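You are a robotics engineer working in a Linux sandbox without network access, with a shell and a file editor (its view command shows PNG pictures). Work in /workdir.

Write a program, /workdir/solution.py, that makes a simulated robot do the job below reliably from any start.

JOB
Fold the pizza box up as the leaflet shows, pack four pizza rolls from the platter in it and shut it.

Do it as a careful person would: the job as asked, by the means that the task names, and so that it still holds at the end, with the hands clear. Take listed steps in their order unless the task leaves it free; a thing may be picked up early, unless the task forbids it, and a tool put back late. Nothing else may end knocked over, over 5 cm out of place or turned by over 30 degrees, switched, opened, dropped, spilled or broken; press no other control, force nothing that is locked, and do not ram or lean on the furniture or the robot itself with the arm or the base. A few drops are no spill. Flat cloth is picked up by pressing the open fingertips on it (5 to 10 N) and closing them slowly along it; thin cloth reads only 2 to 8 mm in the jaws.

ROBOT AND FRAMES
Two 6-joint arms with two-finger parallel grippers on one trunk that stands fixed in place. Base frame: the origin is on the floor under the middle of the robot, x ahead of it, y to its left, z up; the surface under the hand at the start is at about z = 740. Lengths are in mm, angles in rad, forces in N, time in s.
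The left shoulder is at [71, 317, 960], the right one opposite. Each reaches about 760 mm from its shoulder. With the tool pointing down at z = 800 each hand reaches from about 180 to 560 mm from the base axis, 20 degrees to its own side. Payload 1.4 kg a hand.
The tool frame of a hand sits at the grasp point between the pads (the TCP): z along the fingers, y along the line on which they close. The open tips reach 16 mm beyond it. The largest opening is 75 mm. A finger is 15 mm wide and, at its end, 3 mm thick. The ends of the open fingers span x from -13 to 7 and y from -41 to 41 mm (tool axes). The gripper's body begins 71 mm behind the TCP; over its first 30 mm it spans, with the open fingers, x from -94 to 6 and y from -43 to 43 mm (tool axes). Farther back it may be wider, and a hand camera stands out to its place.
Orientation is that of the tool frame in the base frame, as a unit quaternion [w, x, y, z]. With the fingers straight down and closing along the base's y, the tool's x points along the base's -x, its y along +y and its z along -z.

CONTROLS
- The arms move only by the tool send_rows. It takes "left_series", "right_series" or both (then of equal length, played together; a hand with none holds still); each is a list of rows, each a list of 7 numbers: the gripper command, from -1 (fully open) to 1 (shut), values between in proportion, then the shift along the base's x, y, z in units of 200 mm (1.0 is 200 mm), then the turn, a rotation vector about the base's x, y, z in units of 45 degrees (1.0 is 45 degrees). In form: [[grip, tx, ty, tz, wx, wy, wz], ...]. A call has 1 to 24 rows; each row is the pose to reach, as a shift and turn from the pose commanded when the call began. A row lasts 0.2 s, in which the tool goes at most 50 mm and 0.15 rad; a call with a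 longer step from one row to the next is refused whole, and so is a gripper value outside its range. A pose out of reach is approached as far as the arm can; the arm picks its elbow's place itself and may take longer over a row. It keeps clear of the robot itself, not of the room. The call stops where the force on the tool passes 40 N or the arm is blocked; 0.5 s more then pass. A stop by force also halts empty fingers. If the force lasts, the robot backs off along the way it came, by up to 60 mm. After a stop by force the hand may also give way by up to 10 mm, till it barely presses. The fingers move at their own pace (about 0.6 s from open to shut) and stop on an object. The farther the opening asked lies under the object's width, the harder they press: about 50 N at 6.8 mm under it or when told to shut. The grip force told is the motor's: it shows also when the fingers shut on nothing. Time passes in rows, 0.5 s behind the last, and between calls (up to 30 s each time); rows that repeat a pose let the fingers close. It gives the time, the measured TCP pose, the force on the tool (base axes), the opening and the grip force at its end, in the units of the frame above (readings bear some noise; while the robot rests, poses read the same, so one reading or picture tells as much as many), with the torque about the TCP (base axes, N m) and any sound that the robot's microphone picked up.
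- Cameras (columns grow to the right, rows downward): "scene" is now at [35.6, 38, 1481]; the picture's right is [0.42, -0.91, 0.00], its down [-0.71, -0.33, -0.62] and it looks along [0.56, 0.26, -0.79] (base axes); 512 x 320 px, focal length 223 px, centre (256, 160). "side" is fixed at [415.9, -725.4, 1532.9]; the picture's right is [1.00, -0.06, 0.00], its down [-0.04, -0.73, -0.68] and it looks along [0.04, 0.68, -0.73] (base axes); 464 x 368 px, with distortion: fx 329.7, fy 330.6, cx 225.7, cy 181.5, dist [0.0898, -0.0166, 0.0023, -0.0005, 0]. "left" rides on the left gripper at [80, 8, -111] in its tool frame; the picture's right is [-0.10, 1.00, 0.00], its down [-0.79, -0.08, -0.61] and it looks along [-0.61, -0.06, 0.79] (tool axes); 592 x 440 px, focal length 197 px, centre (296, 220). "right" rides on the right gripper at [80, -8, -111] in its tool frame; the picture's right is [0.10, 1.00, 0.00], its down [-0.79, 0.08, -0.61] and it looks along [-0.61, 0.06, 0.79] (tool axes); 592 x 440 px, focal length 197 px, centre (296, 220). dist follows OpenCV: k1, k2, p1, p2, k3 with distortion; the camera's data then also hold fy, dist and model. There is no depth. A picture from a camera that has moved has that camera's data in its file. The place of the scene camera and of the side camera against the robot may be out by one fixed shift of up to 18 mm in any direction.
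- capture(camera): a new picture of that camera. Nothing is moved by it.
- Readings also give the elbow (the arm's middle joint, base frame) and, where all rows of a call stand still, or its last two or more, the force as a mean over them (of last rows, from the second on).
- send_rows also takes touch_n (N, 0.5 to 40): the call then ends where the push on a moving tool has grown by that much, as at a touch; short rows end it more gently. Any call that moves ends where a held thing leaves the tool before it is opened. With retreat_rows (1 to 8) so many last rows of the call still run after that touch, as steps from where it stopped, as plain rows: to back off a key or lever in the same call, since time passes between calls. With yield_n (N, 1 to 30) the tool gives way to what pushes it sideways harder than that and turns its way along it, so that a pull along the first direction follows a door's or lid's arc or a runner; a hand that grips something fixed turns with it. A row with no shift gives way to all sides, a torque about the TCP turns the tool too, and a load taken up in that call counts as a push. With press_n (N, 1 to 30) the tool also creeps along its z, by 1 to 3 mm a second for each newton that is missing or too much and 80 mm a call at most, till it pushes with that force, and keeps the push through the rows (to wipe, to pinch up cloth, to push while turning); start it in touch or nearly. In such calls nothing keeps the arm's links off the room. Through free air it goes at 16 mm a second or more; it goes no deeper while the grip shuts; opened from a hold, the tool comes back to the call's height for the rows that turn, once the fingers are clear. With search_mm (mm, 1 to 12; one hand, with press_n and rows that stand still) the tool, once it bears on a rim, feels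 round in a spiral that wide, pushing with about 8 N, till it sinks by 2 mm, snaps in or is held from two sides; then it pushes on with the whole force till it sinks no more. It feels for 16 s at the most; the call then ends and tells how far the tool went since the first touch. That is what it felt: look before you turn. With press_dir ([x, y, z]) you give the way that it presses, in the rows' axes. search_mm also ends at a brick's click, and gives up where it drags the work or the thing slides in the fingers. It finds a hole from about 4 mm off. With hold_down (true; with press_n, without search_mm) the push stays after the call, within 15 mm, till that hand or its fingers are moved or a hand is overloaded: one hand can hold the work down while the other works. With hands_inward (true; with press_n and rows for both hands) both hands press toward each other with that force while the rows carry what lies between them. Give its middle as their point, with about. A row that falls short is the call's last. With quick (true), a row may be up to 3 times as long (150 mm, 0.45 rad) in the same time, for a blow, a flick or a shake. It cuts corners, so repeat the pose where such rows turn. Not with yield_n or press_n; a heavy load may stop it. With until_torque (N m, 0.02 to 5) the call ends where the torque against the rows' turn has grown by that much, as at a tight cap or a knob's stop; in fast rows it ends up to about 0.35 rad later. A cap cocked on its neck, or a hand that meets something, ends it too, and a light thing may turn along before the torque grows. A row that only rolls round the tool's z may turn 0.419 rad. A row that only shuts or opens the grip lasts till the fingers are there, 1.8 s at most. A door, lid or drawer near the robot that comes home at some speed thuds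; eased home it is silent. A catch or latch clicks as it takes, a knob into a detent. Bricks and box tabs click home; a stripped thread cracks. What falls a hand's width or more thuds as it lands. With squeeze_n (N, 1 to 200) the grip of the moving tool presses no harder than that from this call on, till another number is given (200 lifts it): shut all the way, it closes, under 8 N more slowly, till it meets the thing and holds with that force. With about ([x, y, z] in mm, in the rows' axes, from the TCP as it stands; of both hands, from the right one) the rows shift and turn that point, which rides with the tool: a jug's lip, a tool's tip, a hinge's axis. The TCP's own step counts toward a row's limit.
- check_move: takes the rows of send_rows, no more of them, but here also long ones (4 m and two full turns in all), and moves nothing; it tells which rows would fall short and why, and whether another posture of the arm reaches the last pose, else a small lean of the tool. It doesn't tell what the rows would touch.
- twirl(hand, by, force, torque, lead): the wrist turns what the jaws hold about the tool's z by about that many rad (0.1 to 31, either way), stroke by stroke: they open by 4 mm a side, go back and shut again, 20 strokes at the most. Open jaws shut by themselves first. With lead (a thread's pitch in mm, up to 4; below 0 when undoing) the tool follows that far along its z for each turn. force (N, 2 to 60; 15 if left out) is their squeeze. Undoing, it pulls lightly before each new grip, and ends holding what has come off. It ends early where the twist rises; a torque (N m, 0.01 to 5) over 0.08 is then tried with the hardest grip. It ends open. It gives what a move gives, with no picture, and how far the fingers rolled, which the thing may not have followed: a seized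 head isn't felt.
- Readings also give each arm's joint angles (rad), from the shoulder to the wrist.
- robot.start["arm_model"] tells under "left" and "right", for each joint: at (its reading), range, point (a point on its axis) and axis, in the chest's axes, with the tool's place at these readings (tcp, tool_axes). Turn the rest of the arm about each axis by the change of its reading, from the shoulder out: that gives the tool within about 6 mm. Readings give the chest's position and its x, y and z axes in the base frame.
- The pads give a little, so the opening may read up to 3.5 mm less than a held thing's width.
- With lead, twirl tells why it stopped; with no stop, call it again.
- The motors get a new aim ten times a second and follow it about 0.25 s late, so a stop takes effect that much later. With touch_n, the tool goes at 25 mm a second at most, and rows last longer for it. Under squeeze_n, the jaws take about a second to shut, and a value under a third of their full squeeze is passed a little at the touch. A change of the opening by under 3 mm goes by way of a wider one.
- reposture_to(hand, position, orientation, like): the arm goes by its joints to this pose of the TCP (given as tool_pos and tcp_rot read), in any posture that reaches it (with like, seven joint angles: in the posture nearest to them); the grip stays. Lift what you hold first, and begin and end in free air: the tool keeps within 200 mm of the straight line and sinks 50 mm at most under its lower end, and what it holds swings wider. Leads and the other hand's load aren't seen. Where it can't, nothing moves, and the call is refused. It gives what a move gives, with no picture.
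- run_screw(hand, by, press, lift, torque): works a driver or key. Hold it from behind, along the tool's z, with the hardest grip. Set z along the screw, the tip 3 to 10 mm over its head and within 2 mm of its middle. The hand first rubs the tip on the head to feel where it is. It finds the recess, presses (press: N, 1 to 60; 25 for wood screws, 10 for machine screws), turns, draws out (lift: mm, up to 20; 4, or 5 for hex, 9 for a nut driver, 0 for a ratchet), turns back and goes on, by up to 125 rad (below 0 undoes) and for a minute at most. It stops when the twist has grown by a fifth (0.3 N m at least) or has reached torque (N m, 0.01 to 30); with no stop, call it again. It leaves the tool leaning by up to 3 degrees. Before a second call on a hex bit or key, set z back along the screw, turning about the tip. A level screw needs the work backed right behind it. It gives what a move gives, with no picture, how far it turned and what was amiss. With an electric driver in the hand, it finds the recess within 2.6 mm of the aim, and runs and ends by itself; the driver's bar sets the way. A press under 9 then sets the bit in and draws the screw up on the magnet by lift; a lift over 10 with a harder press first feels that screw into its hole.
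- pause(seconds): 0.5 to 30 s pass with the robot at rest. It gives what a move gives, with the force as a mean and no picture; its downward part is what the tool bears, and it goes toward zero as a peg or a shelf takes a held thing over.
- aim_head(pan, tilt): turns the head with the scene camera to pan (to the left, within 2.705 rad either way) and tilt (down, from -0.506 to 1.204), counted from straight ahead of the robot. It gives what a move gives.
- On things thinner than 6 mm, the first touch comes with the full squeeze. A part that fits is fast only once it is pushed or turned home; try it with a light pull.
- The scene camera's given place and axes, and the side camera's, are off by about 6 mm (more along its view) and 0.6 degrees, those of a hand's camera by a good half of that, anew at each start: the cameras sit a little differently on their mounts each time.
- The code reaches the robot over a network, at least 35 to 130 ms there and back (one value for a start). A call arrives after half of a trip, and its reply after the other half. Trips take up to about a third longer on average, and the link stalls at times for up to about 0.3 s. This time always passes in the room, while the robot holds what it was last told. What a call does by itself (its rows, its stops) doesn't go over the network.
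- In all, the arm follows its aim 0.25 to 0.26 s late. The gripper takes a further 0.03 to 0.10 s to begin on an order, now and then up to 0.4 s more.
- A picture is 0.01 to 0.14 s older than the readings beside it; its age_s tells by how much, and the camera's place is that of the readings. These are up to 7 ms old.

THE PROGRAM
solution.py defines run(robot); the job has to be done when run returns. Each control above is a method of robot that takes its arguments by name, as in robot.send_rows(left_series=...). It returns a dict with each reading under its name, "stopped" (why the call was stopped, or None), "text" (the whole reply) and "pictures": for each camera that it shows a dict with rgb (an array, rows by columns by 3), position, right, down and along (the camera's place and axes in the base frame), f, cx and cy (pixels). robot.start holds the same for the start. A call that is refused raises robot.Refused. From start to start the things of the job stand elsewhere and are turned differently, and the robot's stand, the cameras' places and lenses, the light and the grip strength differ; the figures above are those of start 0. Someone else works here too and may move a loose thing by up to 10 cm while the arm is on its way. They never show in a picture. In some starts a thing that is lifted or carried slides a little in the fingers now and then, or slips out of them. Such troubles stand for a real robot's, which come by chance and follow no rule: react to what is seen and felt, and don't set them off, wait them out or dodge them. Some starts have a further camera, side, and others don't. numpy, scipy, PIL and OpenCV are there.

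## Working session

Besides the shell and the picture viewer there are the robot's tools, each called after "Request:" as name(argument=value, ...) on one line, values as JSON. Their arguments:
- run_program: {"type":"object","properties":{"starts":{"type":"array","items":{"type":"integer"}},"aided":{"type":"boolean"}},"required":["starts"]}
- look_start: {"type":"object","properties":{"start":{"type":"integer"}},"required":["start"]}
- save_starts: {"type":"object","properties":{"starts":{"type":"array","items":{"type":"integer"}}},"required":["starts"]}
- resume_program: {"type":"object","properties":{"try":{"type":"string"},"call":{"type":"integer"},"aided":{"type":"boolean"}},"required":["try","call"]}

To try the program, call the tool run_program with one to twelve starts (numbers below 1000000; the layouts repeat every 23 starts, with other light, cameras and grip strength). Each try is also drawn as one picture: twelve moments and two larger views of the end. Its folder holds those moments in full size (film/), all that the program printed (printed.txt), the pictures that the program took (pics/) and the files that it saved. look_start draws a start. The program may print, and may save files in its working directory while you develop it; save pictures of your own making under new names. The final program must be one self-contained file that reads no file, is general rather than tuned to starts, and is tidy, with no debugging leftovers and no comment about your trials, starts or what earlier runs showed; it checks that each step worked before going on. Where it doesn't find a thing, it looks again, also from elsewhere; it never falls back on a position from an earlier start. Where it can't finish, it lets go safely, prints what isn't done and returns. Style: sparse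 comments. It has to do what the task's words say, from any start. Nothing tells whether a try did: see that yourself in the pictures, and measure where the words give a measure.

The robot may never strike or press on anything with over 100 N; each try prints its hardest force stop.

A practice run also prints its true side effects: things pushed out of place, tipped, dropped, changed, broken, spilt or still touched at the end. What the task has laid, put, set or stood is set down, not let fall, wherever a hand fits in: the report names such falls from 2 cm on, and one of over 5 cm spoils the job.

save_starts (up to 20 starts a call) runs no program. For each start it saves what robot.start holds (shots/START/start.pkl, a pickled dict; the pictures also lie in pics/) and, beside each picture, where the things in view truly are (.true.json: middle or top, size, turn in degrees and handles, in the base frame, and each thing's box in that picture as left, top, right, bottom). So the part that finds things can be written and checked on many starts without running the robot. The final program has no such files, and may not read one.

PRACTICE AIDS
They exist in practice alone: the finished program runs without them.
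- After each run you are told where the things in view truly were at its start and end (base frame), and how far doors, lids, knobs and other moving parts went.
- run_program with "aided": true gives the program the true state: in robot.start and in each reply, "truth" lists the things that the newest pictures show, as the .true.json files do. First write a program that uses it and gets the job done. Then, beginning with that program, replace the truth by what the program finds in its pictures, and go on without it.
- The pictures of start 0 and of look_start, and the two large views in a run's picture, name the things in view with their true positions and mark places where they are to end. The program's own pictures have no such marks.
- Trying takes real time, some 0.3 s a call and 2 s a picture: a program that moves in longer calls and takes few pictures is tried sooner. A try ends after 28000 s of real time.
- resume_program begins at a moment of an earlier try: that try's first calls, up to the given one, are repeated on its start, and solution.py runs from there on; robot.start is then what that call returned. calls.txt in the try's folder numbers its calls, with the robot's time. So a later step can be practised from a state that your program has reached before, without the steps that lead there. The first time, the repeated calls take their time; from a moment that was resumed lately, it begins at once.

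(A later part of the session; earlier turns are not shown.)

```bash
cd /workdir; cat src/b_vision.py
```

```text
# ---- Seeing

FINGERTIPS = np.array([[5.6, 38.5, 15.6], [5.6, -38.5, 15.6]])


def camera_pose(picture):
    U, _, V = np.linalg.svd(np.c_[picture['right'], picture['down'], picture['along']])
    return T(U @ V, picture['position'])


def project(picture, P):
    return (P[..., :2] / np.maximum(P[..., 2:], 1) * picture['f']
            + [picture['cx'] - .5, picture['cy'] - .5])


def from_above(picture, C, mask, xs, ys, z):
    """A mask of the picture as it lies on the level z; rows go along y, columns along x."""
    grid = np.stack(np.meshgrid(xs, ys, [z]), -1)[:, :, 0]
    pixels = np.float32(project(picture, apply(inv(C), grid)))
    return cv2.remap(np.uint8(mask), pixels, None, cv2.INTER_NEAREST)


def table_and_card(rgb):
    """Masks of the blue table and of whitish things, whatever the colour cast."""
    R, G, B = cv2.GaussianBlur(np.float32(rgb), (0, 0), 1.2).transpose(2, 0, 1)
    level = np.percentile(R, 97)
    white = (R >= .85 * min(level, 249)) & (R <= max(np.percentile(R, 60), 249))
    blue, green = (B - R) / (B + R + 10), (G - (R + B) / 2) / (G + 10)
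    if white.any():
        blue, green = blue - np.median(blue[white]), green - np.median(green[white])
    return ((blue > .1) & (B > .3 * level),
            (blue < .085) & (blue > -.11) & (abs(green) < .05) & (R > .45 * level))


def orange(rgb):
    R, G, B = cv2.GaussianBlur(np.float32(rgb), (0, 0), .8).transpose(2, 0, 1)
    mask = np.uint8(((R - B) / (R + B + 20) > .22) & (R > 1.12 * G))
    return cv2.morphologyEx(mask, cv2.MORPH_CLOSE, np.ones((3, 3)))


def table_edge(picture, C):
    xs = np.arange(170, 520, 2.)
    blue = from_above(picture, C, table_and_card(picture['rgb'])[0], xs,
                      np.arange(-600, 400, 5.), TABLE - 28)
    blue = cv2.morphologyEx(blue, cv2.MORPH_OPEN, np.ones((3, 11)))
    rows = blue[blue.any(1)]
    if len(rows) < 30:
        raise Stuck("the table's edge is not to be seen")
    return np.percentile(xs[rows.argmax(1)], 40)


def leaflet_foot(picture, C, edge, box):
    """Points along the near edge of what stands white behind the blank."""
    xs, ys = np.arange(edge + 250, 1000, 4.), np.arange(-700, 500, 4.)
    X, Y, _ = apply(inv(box), np.stack(np.meshgrid(xs, ys, [TABLE]), -1)[:, :, 0]).transpose(2, 0, 1)
    white = from_above(picture, C, table_and_card(picture['rgb'])[1], xs, ys, TABLE)
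    white[(X > -385) & (X < 215) & (abs(Y) < 155)] = 0
    white = cv2.morphologyEx(white, cv2.MORPH_OPEN, np.ones((13, 13)))
    bands = white.reshape(-1, 10, len(xs)).any(1)
    return [(xs[band.argmax()], y) for band, y in zip(bands, ys[5::10]) if band.any()]


def find_rolls(picture, C, edge):
    """The middles of the round orange things on the table, the clearest first."""
    xs, ys = np.arange(edge - 40, 800, 2.), np.arange(-500, 620, 2.)
    mask = np.float32(from_above(picture, C, orange(picture['rgb']), xs, ys, TABLE + 14))
    y, x = np.mgrid[-17:18, -17:18] * 2.
    disc, ring = np.hypot(x, y) <= 25, abs(np.hypot(x, y) - 32) <= 2
    match = cv2.filter2D(mask, -1, disc / disc.sum() - .5 * ring / ring.sum())
    match, found = cv2.GaussianBlur(match, (0, 0), 2), []
    while match.max() > .45 and len(found) < 8:
        row, column = np.unravel_index(match.argmax(), match.shape)
        found.append(np.array([xs[column], ys[row]]))
        cv2.circle(match, (int(column), int(row)), 20, 0, -1)
    return found


def card_and_ring(angles):
    """Points on the card, and points on the table around it."""
    F, on, footprint = frames(angles), [], np.zeros((340, 640), np.uint8)
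    grid = np.stack(np.meshgrid(np.arange(-396, 240, 16), np.arange(-168, 169, 16), [0]), -1)
    grid = grid.reshape(-1, 3)
    for name, (normals, offsets) in zip(NAMES, HULLS):
        on.append(apply(F[name], grid[(grid[:, :2] @ normals.T - offsets).max(1) < -3]))
        outline = apply(F[name], [(*corner, 0) for corner in PANELS[name][3]])
        cv2.fillPoly(footprint, [np.int32(outline[:, :2] + [400, 170])], 1)
    away = cv2.distanceTransform(1 - footprint, cv2.DIST_L2, 3)[grid[:, 1] + 170, grid[:, 0] + 400]
    return np.vstack(on), grid[(away > 4) & (away < 36)]


def locate(picture, hidden, C, angles, around, reach, turn):
    """The likeliest places of the box by colour: rows of a score up to 1, x, y and yaw."""
    on, ring = card_and_ring(angles)
    P, layer = np.vstack([on, ring]), np.repeat([0, 1], [len(on), len(ring)])
    table, card = (mask & (hidden == 0) for mask in table_and_card(picture['rgb']))
    value = np.float32([card - 3. * table, 1.5 * table - .7 * card]) / (len(on) + 1.5 * len(ring))
    value, Ci, size = np.pad(value, ((0, 0), (1, 1), (1, 1))), inv(C), hidden.shape[::-1]

    def rate(centre, reach, step, turn, turn_step):
        d = np.arange(-reach, reach + .1, step)
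        xy = np.stack(np.meshgrid(d, d), -1).reshape(-1, 2) + centre[:2]
        origins, out = np.float32(apply(Ci, np.c_[xy, np.full(len(xy), TABLE)])), []
        for yaw in centre[2] + rad(np.arange(-turn, turn + .1, turn_step)):
            turned = np.float32(P @ (Ci[:3, :3] @ rotv([0, 0, yaw])).T)
            u = np.clip(project(picture, origins[:, None] + turned) + 1.5, 0, np.add(size, 1))
            u = u.astype(int)
            out.append(np.c_[value[layer, u[..., 1], u[..., 0]].sum(1), xy, np.full(len(xy), yaw)])
        return np.vstack(out)

    rated, best = rate(np.array(around), reach, 14, turn, 5), []
    for _ in range(4):
        top = rated[rated[:, 0].argmax(), 1:]
        fine = rate(top, 12, 4, 4.5, 1.5)
        best.append(fine[fine[:, 0].argmax()])
        rated = rated[norm((rated[:, 1:] - top) * [1, 1, 150], axis=1) > 40]
    return sorted(best, key=lambda row: -row[0])


def fingertip_pixel(picture, mount, tip):
    """The end of the dark finger near this point of the tool frame, or None."""
    end, shaft = project(picture, apply(inv(mount), [tip, tip + [-5, 0, -20]]))
    along = (end - shaft) / norm(end - shaft)
    across = np.array([-along[1], along[0]])
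    a, b = np.arange(-22, 16, .25), np.arange(-16, 16, .25)
    X = end + a[:, None, None] * along + b[None, :, None] * across
    grey = map_coordinates(np.float32(picture['rgb'].max(2)), [X[..., 1], X[..., 0]], order=1)
    dark, light = np.percentile(grey, 3), np.median(grey[-30:])
    count, labels = cv2.connectedComponents(np.uint8(grey < (dark + light) / 2))
    if count < 2 or light - dark < 50:
        return None
    blob = labels == np.bincount(labels[0], minlength=count)[1:].argmax() + 1
    i, width = np.where(blob.any(1))[0].max(), blob.sum(1)
    if not 25 <= i <= len(a) - 8 or width[i - 10] > 30 or width[i - 24] > 48 or width[i - 8] < 8:
        return None
    return end + a[i] * along + b[np.where(blob[i - 5:i + 1])[1]].mean() * across


def hand_eye(pictures, mount):
    """The camera's place on the hand, from where it shows the open fingertips, or None."""
    seen = [[u for u in (fingertip_pixel(p, mount, tip) for p in pictures) if u is not None]
            for tip in FINGERTIPS]
    if not all(seen):
        return None
    seen, shift = np.array([np.median(u, 0) for u in seen]), np.zeros(3)

    def error(shift):
        return (project(pictures[0], apply(inv(T(None, shift) @ mount), FINGERTIPS)) - seen).ravel()

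    for _ in range(4):
        slope = np.array([error(shift + .1 * e) - error(shift) for e in np.eye(3)]).T * 10
        shift -= np.linalg.lstsq(slope, error(shift), rcond=None)[0]
    return T(None, shift) @ mount if abs(error(shift)).max() < 1.5 else None


def own_hand(picture, mount, gap):
    """A mask of what the gripper hides from its own camera."""
    mask, y = np.zeros(picture['rgb'].shape[:2], np.uint8), gap / 2
    for side, part in product((1, -1), (
            [(6, -9, -114), (6, 21, -114), (6, 22, -90), (6, -9, -90)],
            [(6, -9, -96), (6, 31, -95), (6, 43, -78), (6, 37, -58), (6, -9, -58)],
            [(6, y - 1, 18), (6, y + 4, 18), (-8, y - 1, 17), (6, y + 22, -48),
             (6, y + 22, -75), (6, y - 2, -64), (-52, y - 1, -56)])):
        corners = project(picture, apply(inv(mount), np.multiply(part, [1, side, 1])))
        cv2.fillConvexPoly(mask, cv2.convexHull(np.int32(corners)), 1)
    return cv2.dilate(mask, np.ones((7, 7)))


def ray_hits(panel_poses, eye, P):
    """For rays from the eye through P: how far behind P they meet each panel."""
    out, length = np.full((len(P), len(NAMES)), np.inf), norm(P - eye, axis=1)
    for i, (A, (normals, offsets)) in enumerate(zip(panel_poses, HULLS)):
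        start, way = (eye - A[:3, 3]) @ A[:3, :3], (P - eye) @ A[:3, :3]
        t = -start[2] / (way[:, 2] + 1e-9)
        hit = (t > 0) & ((start[:2] + t[:, None] * way[:, :2]) @ normals.T < offsets).all(1)
        out[hit, i] = ((t - 1) * length)[hit]
    out[np.arange(len(P)), EDGE_PANEL] = np.inf
    return out.min(1)


def edges_seen(panel_poses, eye, edge, back):
    """The edges' near and far rims, tangents and outward ways; which show, which against the table."""
    A = panel_poses[EDGE_PANEL]
    P = np.einsum('nij,nj->ni', A[:, :3, :3], EDGE_POINT) + A[:, :3, 3]
    N, Z = np.einsum('nij,nj->ni', A[:, :3, :3], EDGE_NORMAL), A[:, :3, 2]
    view = (eye - P) / norm(eye - P, axis=1)[:, None]
    facing = (Z * view).sum(1)
    half = 1.5 * Z * np.sign(facing)[:, None]
    near = P + half
    far = np.where(((N * view).sum(1) > 0)[:, None], P - half, near)
    tangent = np.cross(Z, N)
    outward = np.cross(tangent, view)
    outward *= (np.sign((outward * N).sum(1)) / (norm(outward, axis=1) + 1e-9))[:, None]
    behind = ray_hits(panel_poses, eye, far + 1.5 * outward)
    ground = eye[0] + view[:, 0] * (TABLE - eye[2]) / np.maximum(view[:, 2], 1e-3)
    free = np.isinf(behind) & (ground > edge) & (ground < back)
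    free |= (behind < 5) & (abs(facing) > .2)
    return near, far, tangent, outward, ray_hits(panel_poses, eye, near) > -3, free


class View:
    """A picture of a hand's camera, made ready for finding the card's edges."""

    def __init__(self, hand, q, picture, hidden):
        self.hand, self.q, self.picture, self.hidden = hand, q, picture, hidden
        rgb = np.float32(picture['rgb'])
        R, _, B = cv2.GaussianBlur(rgb, (0, 0), 1).transpose(2, 0, 1)
        cast = np.median((B / (R + 1))[-40:-5, 270:320])
        blue = np.maximum(B / cast - 1.06 * R, 0)
        self.grey = np.maximum(cv2.GaussianBlur(rgb[..., 0], (0, 0), .7) - 1.3 * blue, 0)
        dark = np.uint8((blue < .12 * R + 1) & (rgb.max(2) < .42 * np.percentile(self.grey, 85)))
        dark = cv2.morphologyEx(dark, cv2.MORPH_OPEN, np.ones((6, 6)))
        rolls = cv2.morphologyEx(orange(rgb), cv2.MORPH_OPEN, np.ones((13, 13)))
        self.covered = hidden | cv2.dilate(dark | rolls, np.ones((7, 7)))

    def search(self, pixels, normals, reach, free):
        """Along each normal: the best edge's offset and strength, and whether the place shows."""
        t = np.arange(-np.ceil(reach.max()) - 1, np.ceil(reach.max()) + 1.1, .5)
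        X = pixels[:, None] + t[None, :, None] * normals[:, None]
        grey = map_coordinates(self.grey, [X[..., 1], X[..., 0]], order=1, cval=np.nan)
        shows = map_coordinates(self.covered, [X[..., 1], X[..., 0]], order=0, cval=1)[:, 1:-1] == 0
        step = np.nan_to_num(2 * (grey[:, :-2] - grey[:, 2:]) / (grey[:, :-2] + grey[:, 2:] + 20))
        step, t = np.where(free[:, None], step, abs(step)) * shows, t[1:-1]
        weight = np.exp(-.5 * (t / reach[:, None])**2) * (abs(t) <= reach[:, None])
        k = np.clip((np.sqrt(np.maximum(step, 0)) * weight).argmax(1), 1, len(t) - 2)
        a, b, c = (step[np.arange(len(k)), k + j] for j in (-1, 0, 1))
        shows = shows[:, len(t) // 2]
        found = (b > np.where(free, .06, .035)) & (b >= .9 * np.maximum(a, c)) & (a > 0) & (c > 0)
        fine = np.clip(.25 * (a - c) / np.minimum(a - 2 * b + c, -1e-6), -.5, .5)
        return t[k] + fine, b * (found & shows), shows


def arm_states(first, end):
    return {hand: np.arange(first, end) + 18 + 24 * i for i, hand in enumerate(HANDS)}


STATES, ANGLES = 66, np.arange(4, 18)
OFFSET, PLAY, CAMERA = arm_states(0, 6), arm_states(6, 12), arm_states(12, 15)
SHIFT, TILT, SAG = arm_states(15, 18), arm_states(18, 20), arm_states(20, 24)
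PLAY_SPREAD = rad([.2, .15, .2, .45, .45, .35])
TILT_CENTRE = [400, 0, 760]


class Estimate:
    """A Kalman filter of the box's x, y, yaw and level, of its creases and of the arms' errors."""

    def __init__(self):
        self.x, spread = np.zeros(STATES), np.full(STATES, 1e-3)
        self.x[2:4], spread[:4] = [np.pi / 2, TABLE], [18, 18, .04, 1.5]
        for hand in HANDS:
            spread[OFFSET[hand]], spread[PLAY[hand]] = rad([.8, .8, .8, 3, 2, 3.5]), PLAY_SPREAD
            spread[CAMERA[hand]], spread[SHIFT[hand]], spread[TILT[hand]] = rad(.4), 15, rad(.5)
            spread[SAG[hand]] = rad([.04, .05, .25, .3])
            self.x[SAG[hand]], self.x[TILT[hand]] = rad([.04, .06, .85, .85]), rad([0, -.6])
        spread[SHIFT[RIGHT][:2]] = 1
        self.P = np.diag(spread**2)
        self.eye, self.last_q, self.locked, self.edge, self.leaflet = {}, {}, False, 0, []
        self.fitting = self.showing = np.zeros(len(NAMES))
        self.count = self.share = 0

    def box(self, x=None):
        x = self.x if x is None else x
        return T(rotv([0, 0, x[2]]), x[[0, 1, 3]])

    def angle(self, name):
        return np.degrees(self.x[ANGLES[HINGES.index(name)]])

    def guess(self, name, deg, spread):
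        i = ANGLES[HINGES.index(name)]
        self.P[i] = self.P[:, i] = 0
        self.x[i], self.P[i, i] = rad(deg), rad(spread)**2

    def lock(self):
        self.locked = True
        for name, deg in LOCKED.items():
            self.guess(name, deg, .2)

    def shake(self, mm, deg):
        self.P[[0, 1, 2], [0, 1, 2]] += [mm**2, mm**2, rad(deg)**2]

    def place(self, x_y_yaw, mm, deg):
        self.x[:3] = x_y_yaw
        self.P[:3] = self.P[:, :3] = 0
        self.shake(mm, deg)

    def joint_error(self, hand, q, x=None):
        x = self.x if x is None else x
        return x[OFFSET[hand]] + x[PLAY[hand]] + np.r_[0, x[SAG[hand]] * gravity_load(hand, q), 0]

    def footing(self, hand, x):
        return T(None, x[SHIFT[hand]]) @ about(TILT_CENTRE, [*x[TILT[hand]], 0])

    def tool(self, hand, q):
        """Where the tool truly is at these readings."""
        return self.footing(hand, self.x) @ fk(hand, q + self.joint_error(hand, q))

    def reading(self, hand, M):
        """The pose that is read when the tool truly is at M."""
        q = ik(hand, inv(self.footing(hand, self.x)) @ M)[0]
        return fk(hand, q - self.joint_error(hand, q))

    def camera(self, hand, q, x=None):
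        """The camera's true pose; also the tool's, and the joints' axes."""
        x = self.x if x is None else x
        A, points, axes = joint_axes(hand, q + self.joint_error(hand, q, x))
        M = self.footing(hand, x)
        A = M @ A
        C = about(A[:3, 3], A[:3, :3] @ x[CAMERA[hand]]) @ A @ self.eye[hand]
        return C, A, apply(M, points), axes @ M[:3, :3].T

    def moved(self, hand, q):
        """Forgets the joints' play as far as they have turned, and lets the creases drift."""
        i, turned = PLAY[hand], abs(q - self.last_q.get(hand, q))
        kept = np.ones(STATES)
        kept[i] = np.exp(-turned / .15 - turned.max())
        self.x *= kept
        self.P *= np.outer(kept, kept)
        self.P[i, i] += PLAY_SPREAD**2 * (1 - kept[i]**2)
        self.P[ANGLES, ANGLES] += rad(.5)**2 * (self.x[ANGLES] > .1) * list(map(self.loose, HINGES))
        self.last_q[hand] = q

    def loose(self, name):
        return not (self.locked and name in LOCKED)

    def expected_edges(self, view, x):
        """For each edge point in view: its panel, pixel, normal, width, freedom, weight, Jacobian."""
        hand, picture, B, F = view.hand, view.picture, self.box(x), frames(x[ANGLES])
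        C, A, points, axes = self.camera(hand, view.q, x)
        Ci, poses = inv(C), np.array([B @ F[name] for name in NAMES])
        back = min(self.leaflet, default=[np.inf])[0]
        near, far, tangent, outward, seen, free = edges_seen(poses, C[:3, 3], self.edge, back)
        Pc = apply(Ci, near)
        u = project(picture, Pc)
        seen &= EDGE_WHEN_LOCKED if self.locked else EDGE_CUT
        seen &= (Pc[:, 2] > 25) & ((u > 2) & (u < np.subtract(view.grey.shape[::-1], 3))).all(1)
        t = project(picture, apply(Ci, near + .5 * tangent)) - u
        length = norm(t, axis=1) + 1e-9
        n = np.c_[t[:, 1], -t[:, 0]] / length[:, None]
        n *= np.sign(((project(picture, apply(Ci, near + .5 * outward)) - u) * n).sum(1))[:, None]
        width = np.maximum(((project(picture, apply(Ci, far)) - u) * n).sum(1), 0)
        depth = np.maximum(Pc[:, 2:], 1)
        slope = np.c_[n, -(n * Pc[:, :2]).sum(1) / depth[:, 0]] * picture['f'] / depth @ C[:3, :3].T
        moment = np.cross(near, slope)

        def turning(points, axes):
            return moment @ axes.T - slope @ np.cross(axes, points).T

        creases = [(apply(pose, [*PANELS[name][1], 0]),
                    pose[:3, :3] @ np.cross([*PANELS[name][2], 0], UP))
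                   for pose, name in zip(poses[1:], HINGES)]
        J = np.zeros((len(u), STATES))
        J[:, [0, 1, 3]], J[:, 2:3] = slope, turning(B[None, :3, 3], UP[None])
        J[:, ANGLES] = turning(*map(np.array, zip(*creases))) * MOVED_BY[EDGE_PANEL]
        J[:, OFFSET[hand]] = J[:, PLAY[hand]] = -turning(points, axes)
        J[:, CAMERA[hand]] = -turning(A[:3, 3], A[:3, :3].T)
        J[:, SHIFT[hand]], J[:, TILT[hand]] = -slope, -turning(TILT_CENTRE, np.eye(3)[:2])
        J[:, SAG[hand]] = J[:, OFFSET[hand][1:5]] * gravity_load(hand, view.q)
        return [a[seen] for a in (EDGE_PANEL, u, n, width, free, np.minimum(2 * length, 1), J)]

    def updated(self, view, skip=(), start=None):
        """A copy that is fitted to the view's edges, and the merit of that fit."""
        new = copy.deepcopy(self)
        new.count = new.share = 0
        x, P, information = (self.x if start is None else start).copy(), self.P, np.linalg.inv(self.P)
        used = np.array([not any(hangs_on(name, root) for root in skip) for name in NAMES])
        for softness in (1000, 400, 150, 60, 25, 10, 4, 2, 1, 1):
            panel, u, n, width, free, weight, J = self.expected_edges(view, x)
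            if len(u) < 10:
                return new, 0
            reach = np.clip(3 * np.sqrt(abs(((J @ P) * J).sum(1))) + 1.5 + width / 2, 2, 45)
            if start is not None:
                reach = np.minimum(reach, 6 + width / 2)
            offset, strength, shows = view.search(u + n * width[:, None] / 2, n, reach, free)
            found, dx = (strength > 0) & used[panel], np.zeros(STATES)
            for _ in range(4):
                miss = offset + width / 2 - J @ dx
                miss = np.where(abs(miss - width) < abs(miss), miss - width, miss)
                w = found * weight / (1 + (miss / np.maximum(reach / 4, .6))**2)
                w /= 2 * softness * (1 + .3 * width)
                hessian = information + J.T @ (J * w[:, None])
                dx += np.linalg.solve(hessian, J.T @ (w * miss) - information @ (x + dx - self.x))
            x, P = x + dx, np.linalg.inv(hessian)
        new.x, new.P = x, (P + P.T) / 2
        fits, shows = found & (abs(miss) < 1.2), shows & used[panel]
        new.fitting, new.showing = (np.bincount(panel, w, len(NAMES)) for w in (fits, shows))
        new.count = fits.sum()
        new.share = new.count / max(new.count + (shows & ~fits) @ np.where(free, 1, .4), 1)
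        surprise = (x - self.x) @ information @ (x - self.x)
        return new, new.count * (1.5 - .5 / max(new.share, .1)) - .3 * surprise

    def score(self, view, **degrees):
        """How well the view shows the outline with these creases at these angles."""
        x = self.x.copy()
        for name, deg in degrees.items():
            x[ANGLES[HINGES.index(name)]] = rad(deg)
        _, u, n, width, free, weight, _ = self.expected_edges(view, x)
        if not len(u):
            return 0
        offset, strength, shows = view.search(u + n * width[:, None] / 2, n, 2.5 + width / 2, free)
        near = np.exp(-np.maximum(abs(offset) - width / 2, 0)**2 / 8)
        return weight @ (np.minimum(strength / .12, 1) * near - .5 * shows)
```

```bash
cd /workdir; cat dev/exp.py; cat dev/cfg; cat dev/mk; cat dev/o; cat dev/cfg.json; ls runs | tail -20
```

```text
import sys, pickle, glob, copy, json, time, traceback, numpy as np, cv2
import sol
from sol import *
np.set_printoptions(precision=1,suppress=True,linewidth=220,legacy='1.25')
SH={'right side':'nS','left side':'fS','right front ear':'nFE','left front ear':'fFE','right back ear':'nBE','left back ear':'fBE','front wall':'FW','wall top':'WT','inner wall':'IW','back wall':'BW','lid':'LID','right lid wing':'nW','left lid wing':'fW','lid flap':'FL'}
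LOW={'play','move','to','stay','f','<lambda>','attempt','work','run','<listcomp>','capture','view','wrap','fit'}
def callers():
    f=sys._getframe(2); out=[]
    while f:
        if f.f_code.co_filename.endswith('sol.py') and f.f_code.co_name not in LOW: out.append(f.f_code.co_name+(f':{f.f_lineno}' if not out else ''))
        f=f.f_back
    return '<'.join(out[:3])
class Log:
    def __init__(s,robot):
        s.r=robot; s.start=robot.start; s.Refused=robot.Refused; s.f=open('log.pkl','wb'); s.n=0; s.job=None; s.tr=open('trace.txt','w',buffering=1)
        s.th={}; s.fresh={}; s.note(robot.start); s.t0=time.process_time(); s.put('start',{},robot.start)
    def note(s,r):
        if r.get('truth'): s.fresh={t['name'].replace('pizza box ',''):t for t in r['truth']}; s.th.update(s.fresh)
    def put(s,name,kw,r):
        pickle.dump((name,kw,{k:v for k,v in r.items() if k!='pictures' or name in('capture','start')}),s.f); s.f.flush()
    def truth(s,all=False):
        D=s.th if all else s.fresh; t=s.th.get('pizza box')
        if not t: return ''
        return f"box{np.int_(t['centre'])},{t['yaw']%360-180:.0f},{t['tilt']} "+' '.join(f"{SH[n]}={t['now']:.0f}" for n,t in sorted(D.items()) if n in SH and abs(t['now'])>1.5)
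    def __getattr__(s,name):
        def f(**kw):
            cpu=time.process_time()-s.t0
            try: r=getattr(s.r,name)(**kw)
            except s.Refused as e:
                print('   REFUSED',name,callers(),e); s.n+=1; raise
            s.put(name,kw,r); s.n+=1; s.note(r); j=s.job
            if name=='send_rows':
                h='left' if 'left_series' in kw else 'right'; old=j.last; j.last=r; M=j.at(h); j.last=old
                extra=[l[:170] for l in r['text'].split('\n') if not l.startswith(('t:','left_','right_','chest','head','left joints','right joints','stops so'))]
                F=(np.array(r[h+'_force'])@j.box[:3,:3]).round()
                line=f"{s.n} t{r['t']} {callers()} {h[0]}{len(kw[h+'_series'])} {apply(M,[0,0,16])} g{r[h+'_finger_gap']}/{r[h+'_finger_force']:.0f} F{F} {s.truth()}"
                print(line,*extra,f'cpu{cpu:.0f}' if cpu>2 else '',file=s.tr)
                if extra: print('   >',s.n,r['t'],callers(),h[0],extra)
            else: print(s.n,name,kw,callers(),f'cpu{cpu:.0f}' if cpu>2 else '',file=s.tr)
            s.t0=time.process_time()
            return r
        return f
def overlay(est,view,name):
    im=cv2.resize(np.ascontiguousarray(view.picture['rgb'][...,::-1]),None,fx=2,fy=2,interpolation=cv2.INTER_CUBIC)
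    _,u,n,width,free,w,J=est.expected_edges(view,est.x)
    if len(u):
        off,st,shows=view.search(u+n*width[:,None]/2,n,2+width/2,free)
        for p,a,b in zip(u,st,shows): cv2.circle(im,(int(2*p[0]+1),int(2*p[1]+1)),1,(0,255,0) if a>0 else (0,0,255) if b else (255,0,255),-1)
    cv2.imwrite(name,im[::-1,::-1])
def traced(name):
    def wrap(s,*a,**k):
        out=getattr(Job,name)(s,*a,**k)
        print(f" {s.robot.n} t{s.last['t']:.0f} {name}",*[x for x in a if isinstance(x,(str,int,float))],'' if out is None else out,'|',s.robot.truth())
        return out
    return wrap
class Dev(Job):
    k=0; loud=0
    def fit(s,view):
        s.k+=1; A=s.est.tool(view.hand,view.q); x0=s.est.x[:3].copy(); un=dict(s.unsure); t0=time.process_time(); tried=[]
        if CFG.get('dump',1): pickle.dump((s.est,un,view.hand,view.q,view.picture,view.hidden,s.robot.fresh),open(f'v{s.k:02d}.pkl','wb'))
        upd=Estimate.updated
        def spy(e,*a,**k):
            r=upd(e,*a,**k); tried.append(r); return r
        Estimate.updated=spy
        try: ok=Job.fit(s,view)
        finally: Estimate.updated=upd
        e=s.est if ok else max(tried,key=lambda t:t[1])[0]; overlay(e,view,f'o{s.k:02d}.png')
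        err={SH[n]:(e.angle(SH[n]),t['now']) for n,t in s.robot.fresh.items() if n in SH}
        bad=' '.join(f'{n}:{a:.0f}/{b:.0f}' for n,(a,b) in err.items() if abs(a-b)>4 or n in un)
        line=f"  look {s.k} {view.hand[0]} {callers()} {[round(t[1]) for t in tried]} n{e.count:.0f} s{e.share:.2f} hand{(e.tool(view.hand,view.q)-A)[:3,3]} box{(e.x[:3]-x0)*[1,1,57.3]} {bad} {'' if ok else 'LOST'}"
        print(line,file=s.robot.tr)
        if CFG.get('loud') or not ok or len(tried)>4 or max([abs(a-b) for a,b in err.values()]+[0])>9: print(line)
        return ok
    def mark(s,name):
        d={k:v for k,v in s.__dict__.items() if k!='robot'}; d['last']={k:v for k,v in s.last.items() if k!='pictures'}
        pickle.dump((d,s.robot.n,s.robot.th),open(f'ck_{name}.pkl','wb')); print('MARK',name,s.robot.n,f"t{s.last['t']:.0f}",s.robot.truth(True))
    def steps(s):
        S=Job.steps(s); names=[f.__name__ for _,f in S]
        return S[names.index(CFG.get('from','find')):names.index(CFG.get('to','shut'))+1]
    def attempt(s,name,step):
        s.mark(step.__name__); ok=Job.attempt(s,name,step)
        if ok and step.__name__==CFG.get('to','shut'): s.mark('end')
        return ok
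    def release(s):
        if sys.exc_info()[0]: print('   at',s.robot.n,'<'.join(f'{f.name}:{f.lineno}' for f in traceback.extract_tb(sys.exc_info()[2])[::-1] if f.filename.endswith('sol.py')))
        s.troubles=getattr(s,'troubles',0)+bool(sys.exc_info()[0])
        if s.troubles>CFG.get('troubles',99): raise SystemExit
        Job.release(s)
for n in 'shift drag pinch crimp squeeze ear roll_front seat press_tabs carry swing_lid lid_state'.split():
    if hasattr(Job,n): setattr(Dev,n,traced(n))
CFG={}
def run(robot):
    CFG.update(json.load(open('/workdir/dev/cfg.json'))); log=Log(robot); real=sys.stdout; sys.stdout=open('out.txt','w',buffering=1)
    if 'ck' in CFG:
        d,log.n,th=pickle.load(open(glob.glob(f"/workdir/runs/{CFG['ck']}*/ck_{CFG.get('name',CFG['from'])}.pkl")[0],'rb'))
        j=Dev.__new__(Dev); log.start=d['last']; Job.__init__(j,log); j.__dict__.update(d); j.robot=log; log.th={**th,**log.th}; j.troubles=0
    else: j=Dev(log)
    log.job=j
    try:
        if 'code' in CFG: exec(open('/workdir/dev/'+CFG['code']).read(),{**globals(),'s':j})
        else: j.work()
    except SystemExit: print('EXIT')
    except Exception: traceback.print_exc(file=sys.stdout)
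    print('END',log.n,j.last['t'],log.truth(True))
#!/usr/bin/env python3
import sys,json
d={}
for a in sys.argv[1:]:
    k,v=a.split('='); d[k]=int(v) if v.isdigit() and k!='ck' else v
json.dump(d,open('/workdir/dev/cfg.json','w'))
import os; os.system('/workdir/dev/mk')
if 'ck' in d:
    import glob
    r=glob.glob(f"/workdir/runs/{d['ck']}*")[0]
    print(r,[l for l in open(r+'/out.txt') if l.startswith('MARK '+d.get('name',d['from'])+' ')])
#!/bin/bash
cd /workdir; cat src/[a-d]_*.py > dev/sol.py
if [ "$1" = final ]; then cp dev/sol.py solution.py; else printf "import sys; sys.path.insert(0,'/workdir/dev'); sys.dont_write_bytecode=True\nfrom exp import run\n" > solution.py; fi
python3 -c "import sys; sys.path.insert(0,'dev'); import sol"
#!/bin/bash
d=$(ls -d /workdir/runs/* | tail -1); [ -n "$1" ] && [ "$1" != - ] && d=$(ls -d /workdir/runs/$1* | tail -1)
cut -c1-210 $d/out.txt | tail -n ${2:-200}; tail -5 $d/printed.txt | cut -c1-200
{"troubles": 3}057_start58
058_start58
059_start58
060_start58
061_start58
062_start58
063_start58
064_start58
065_start58
066_start3
066_start8
067_start58
068_start58
069_start24
070_start24
070_start26
070_start30
070_start33
070_start38
070_start40
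```

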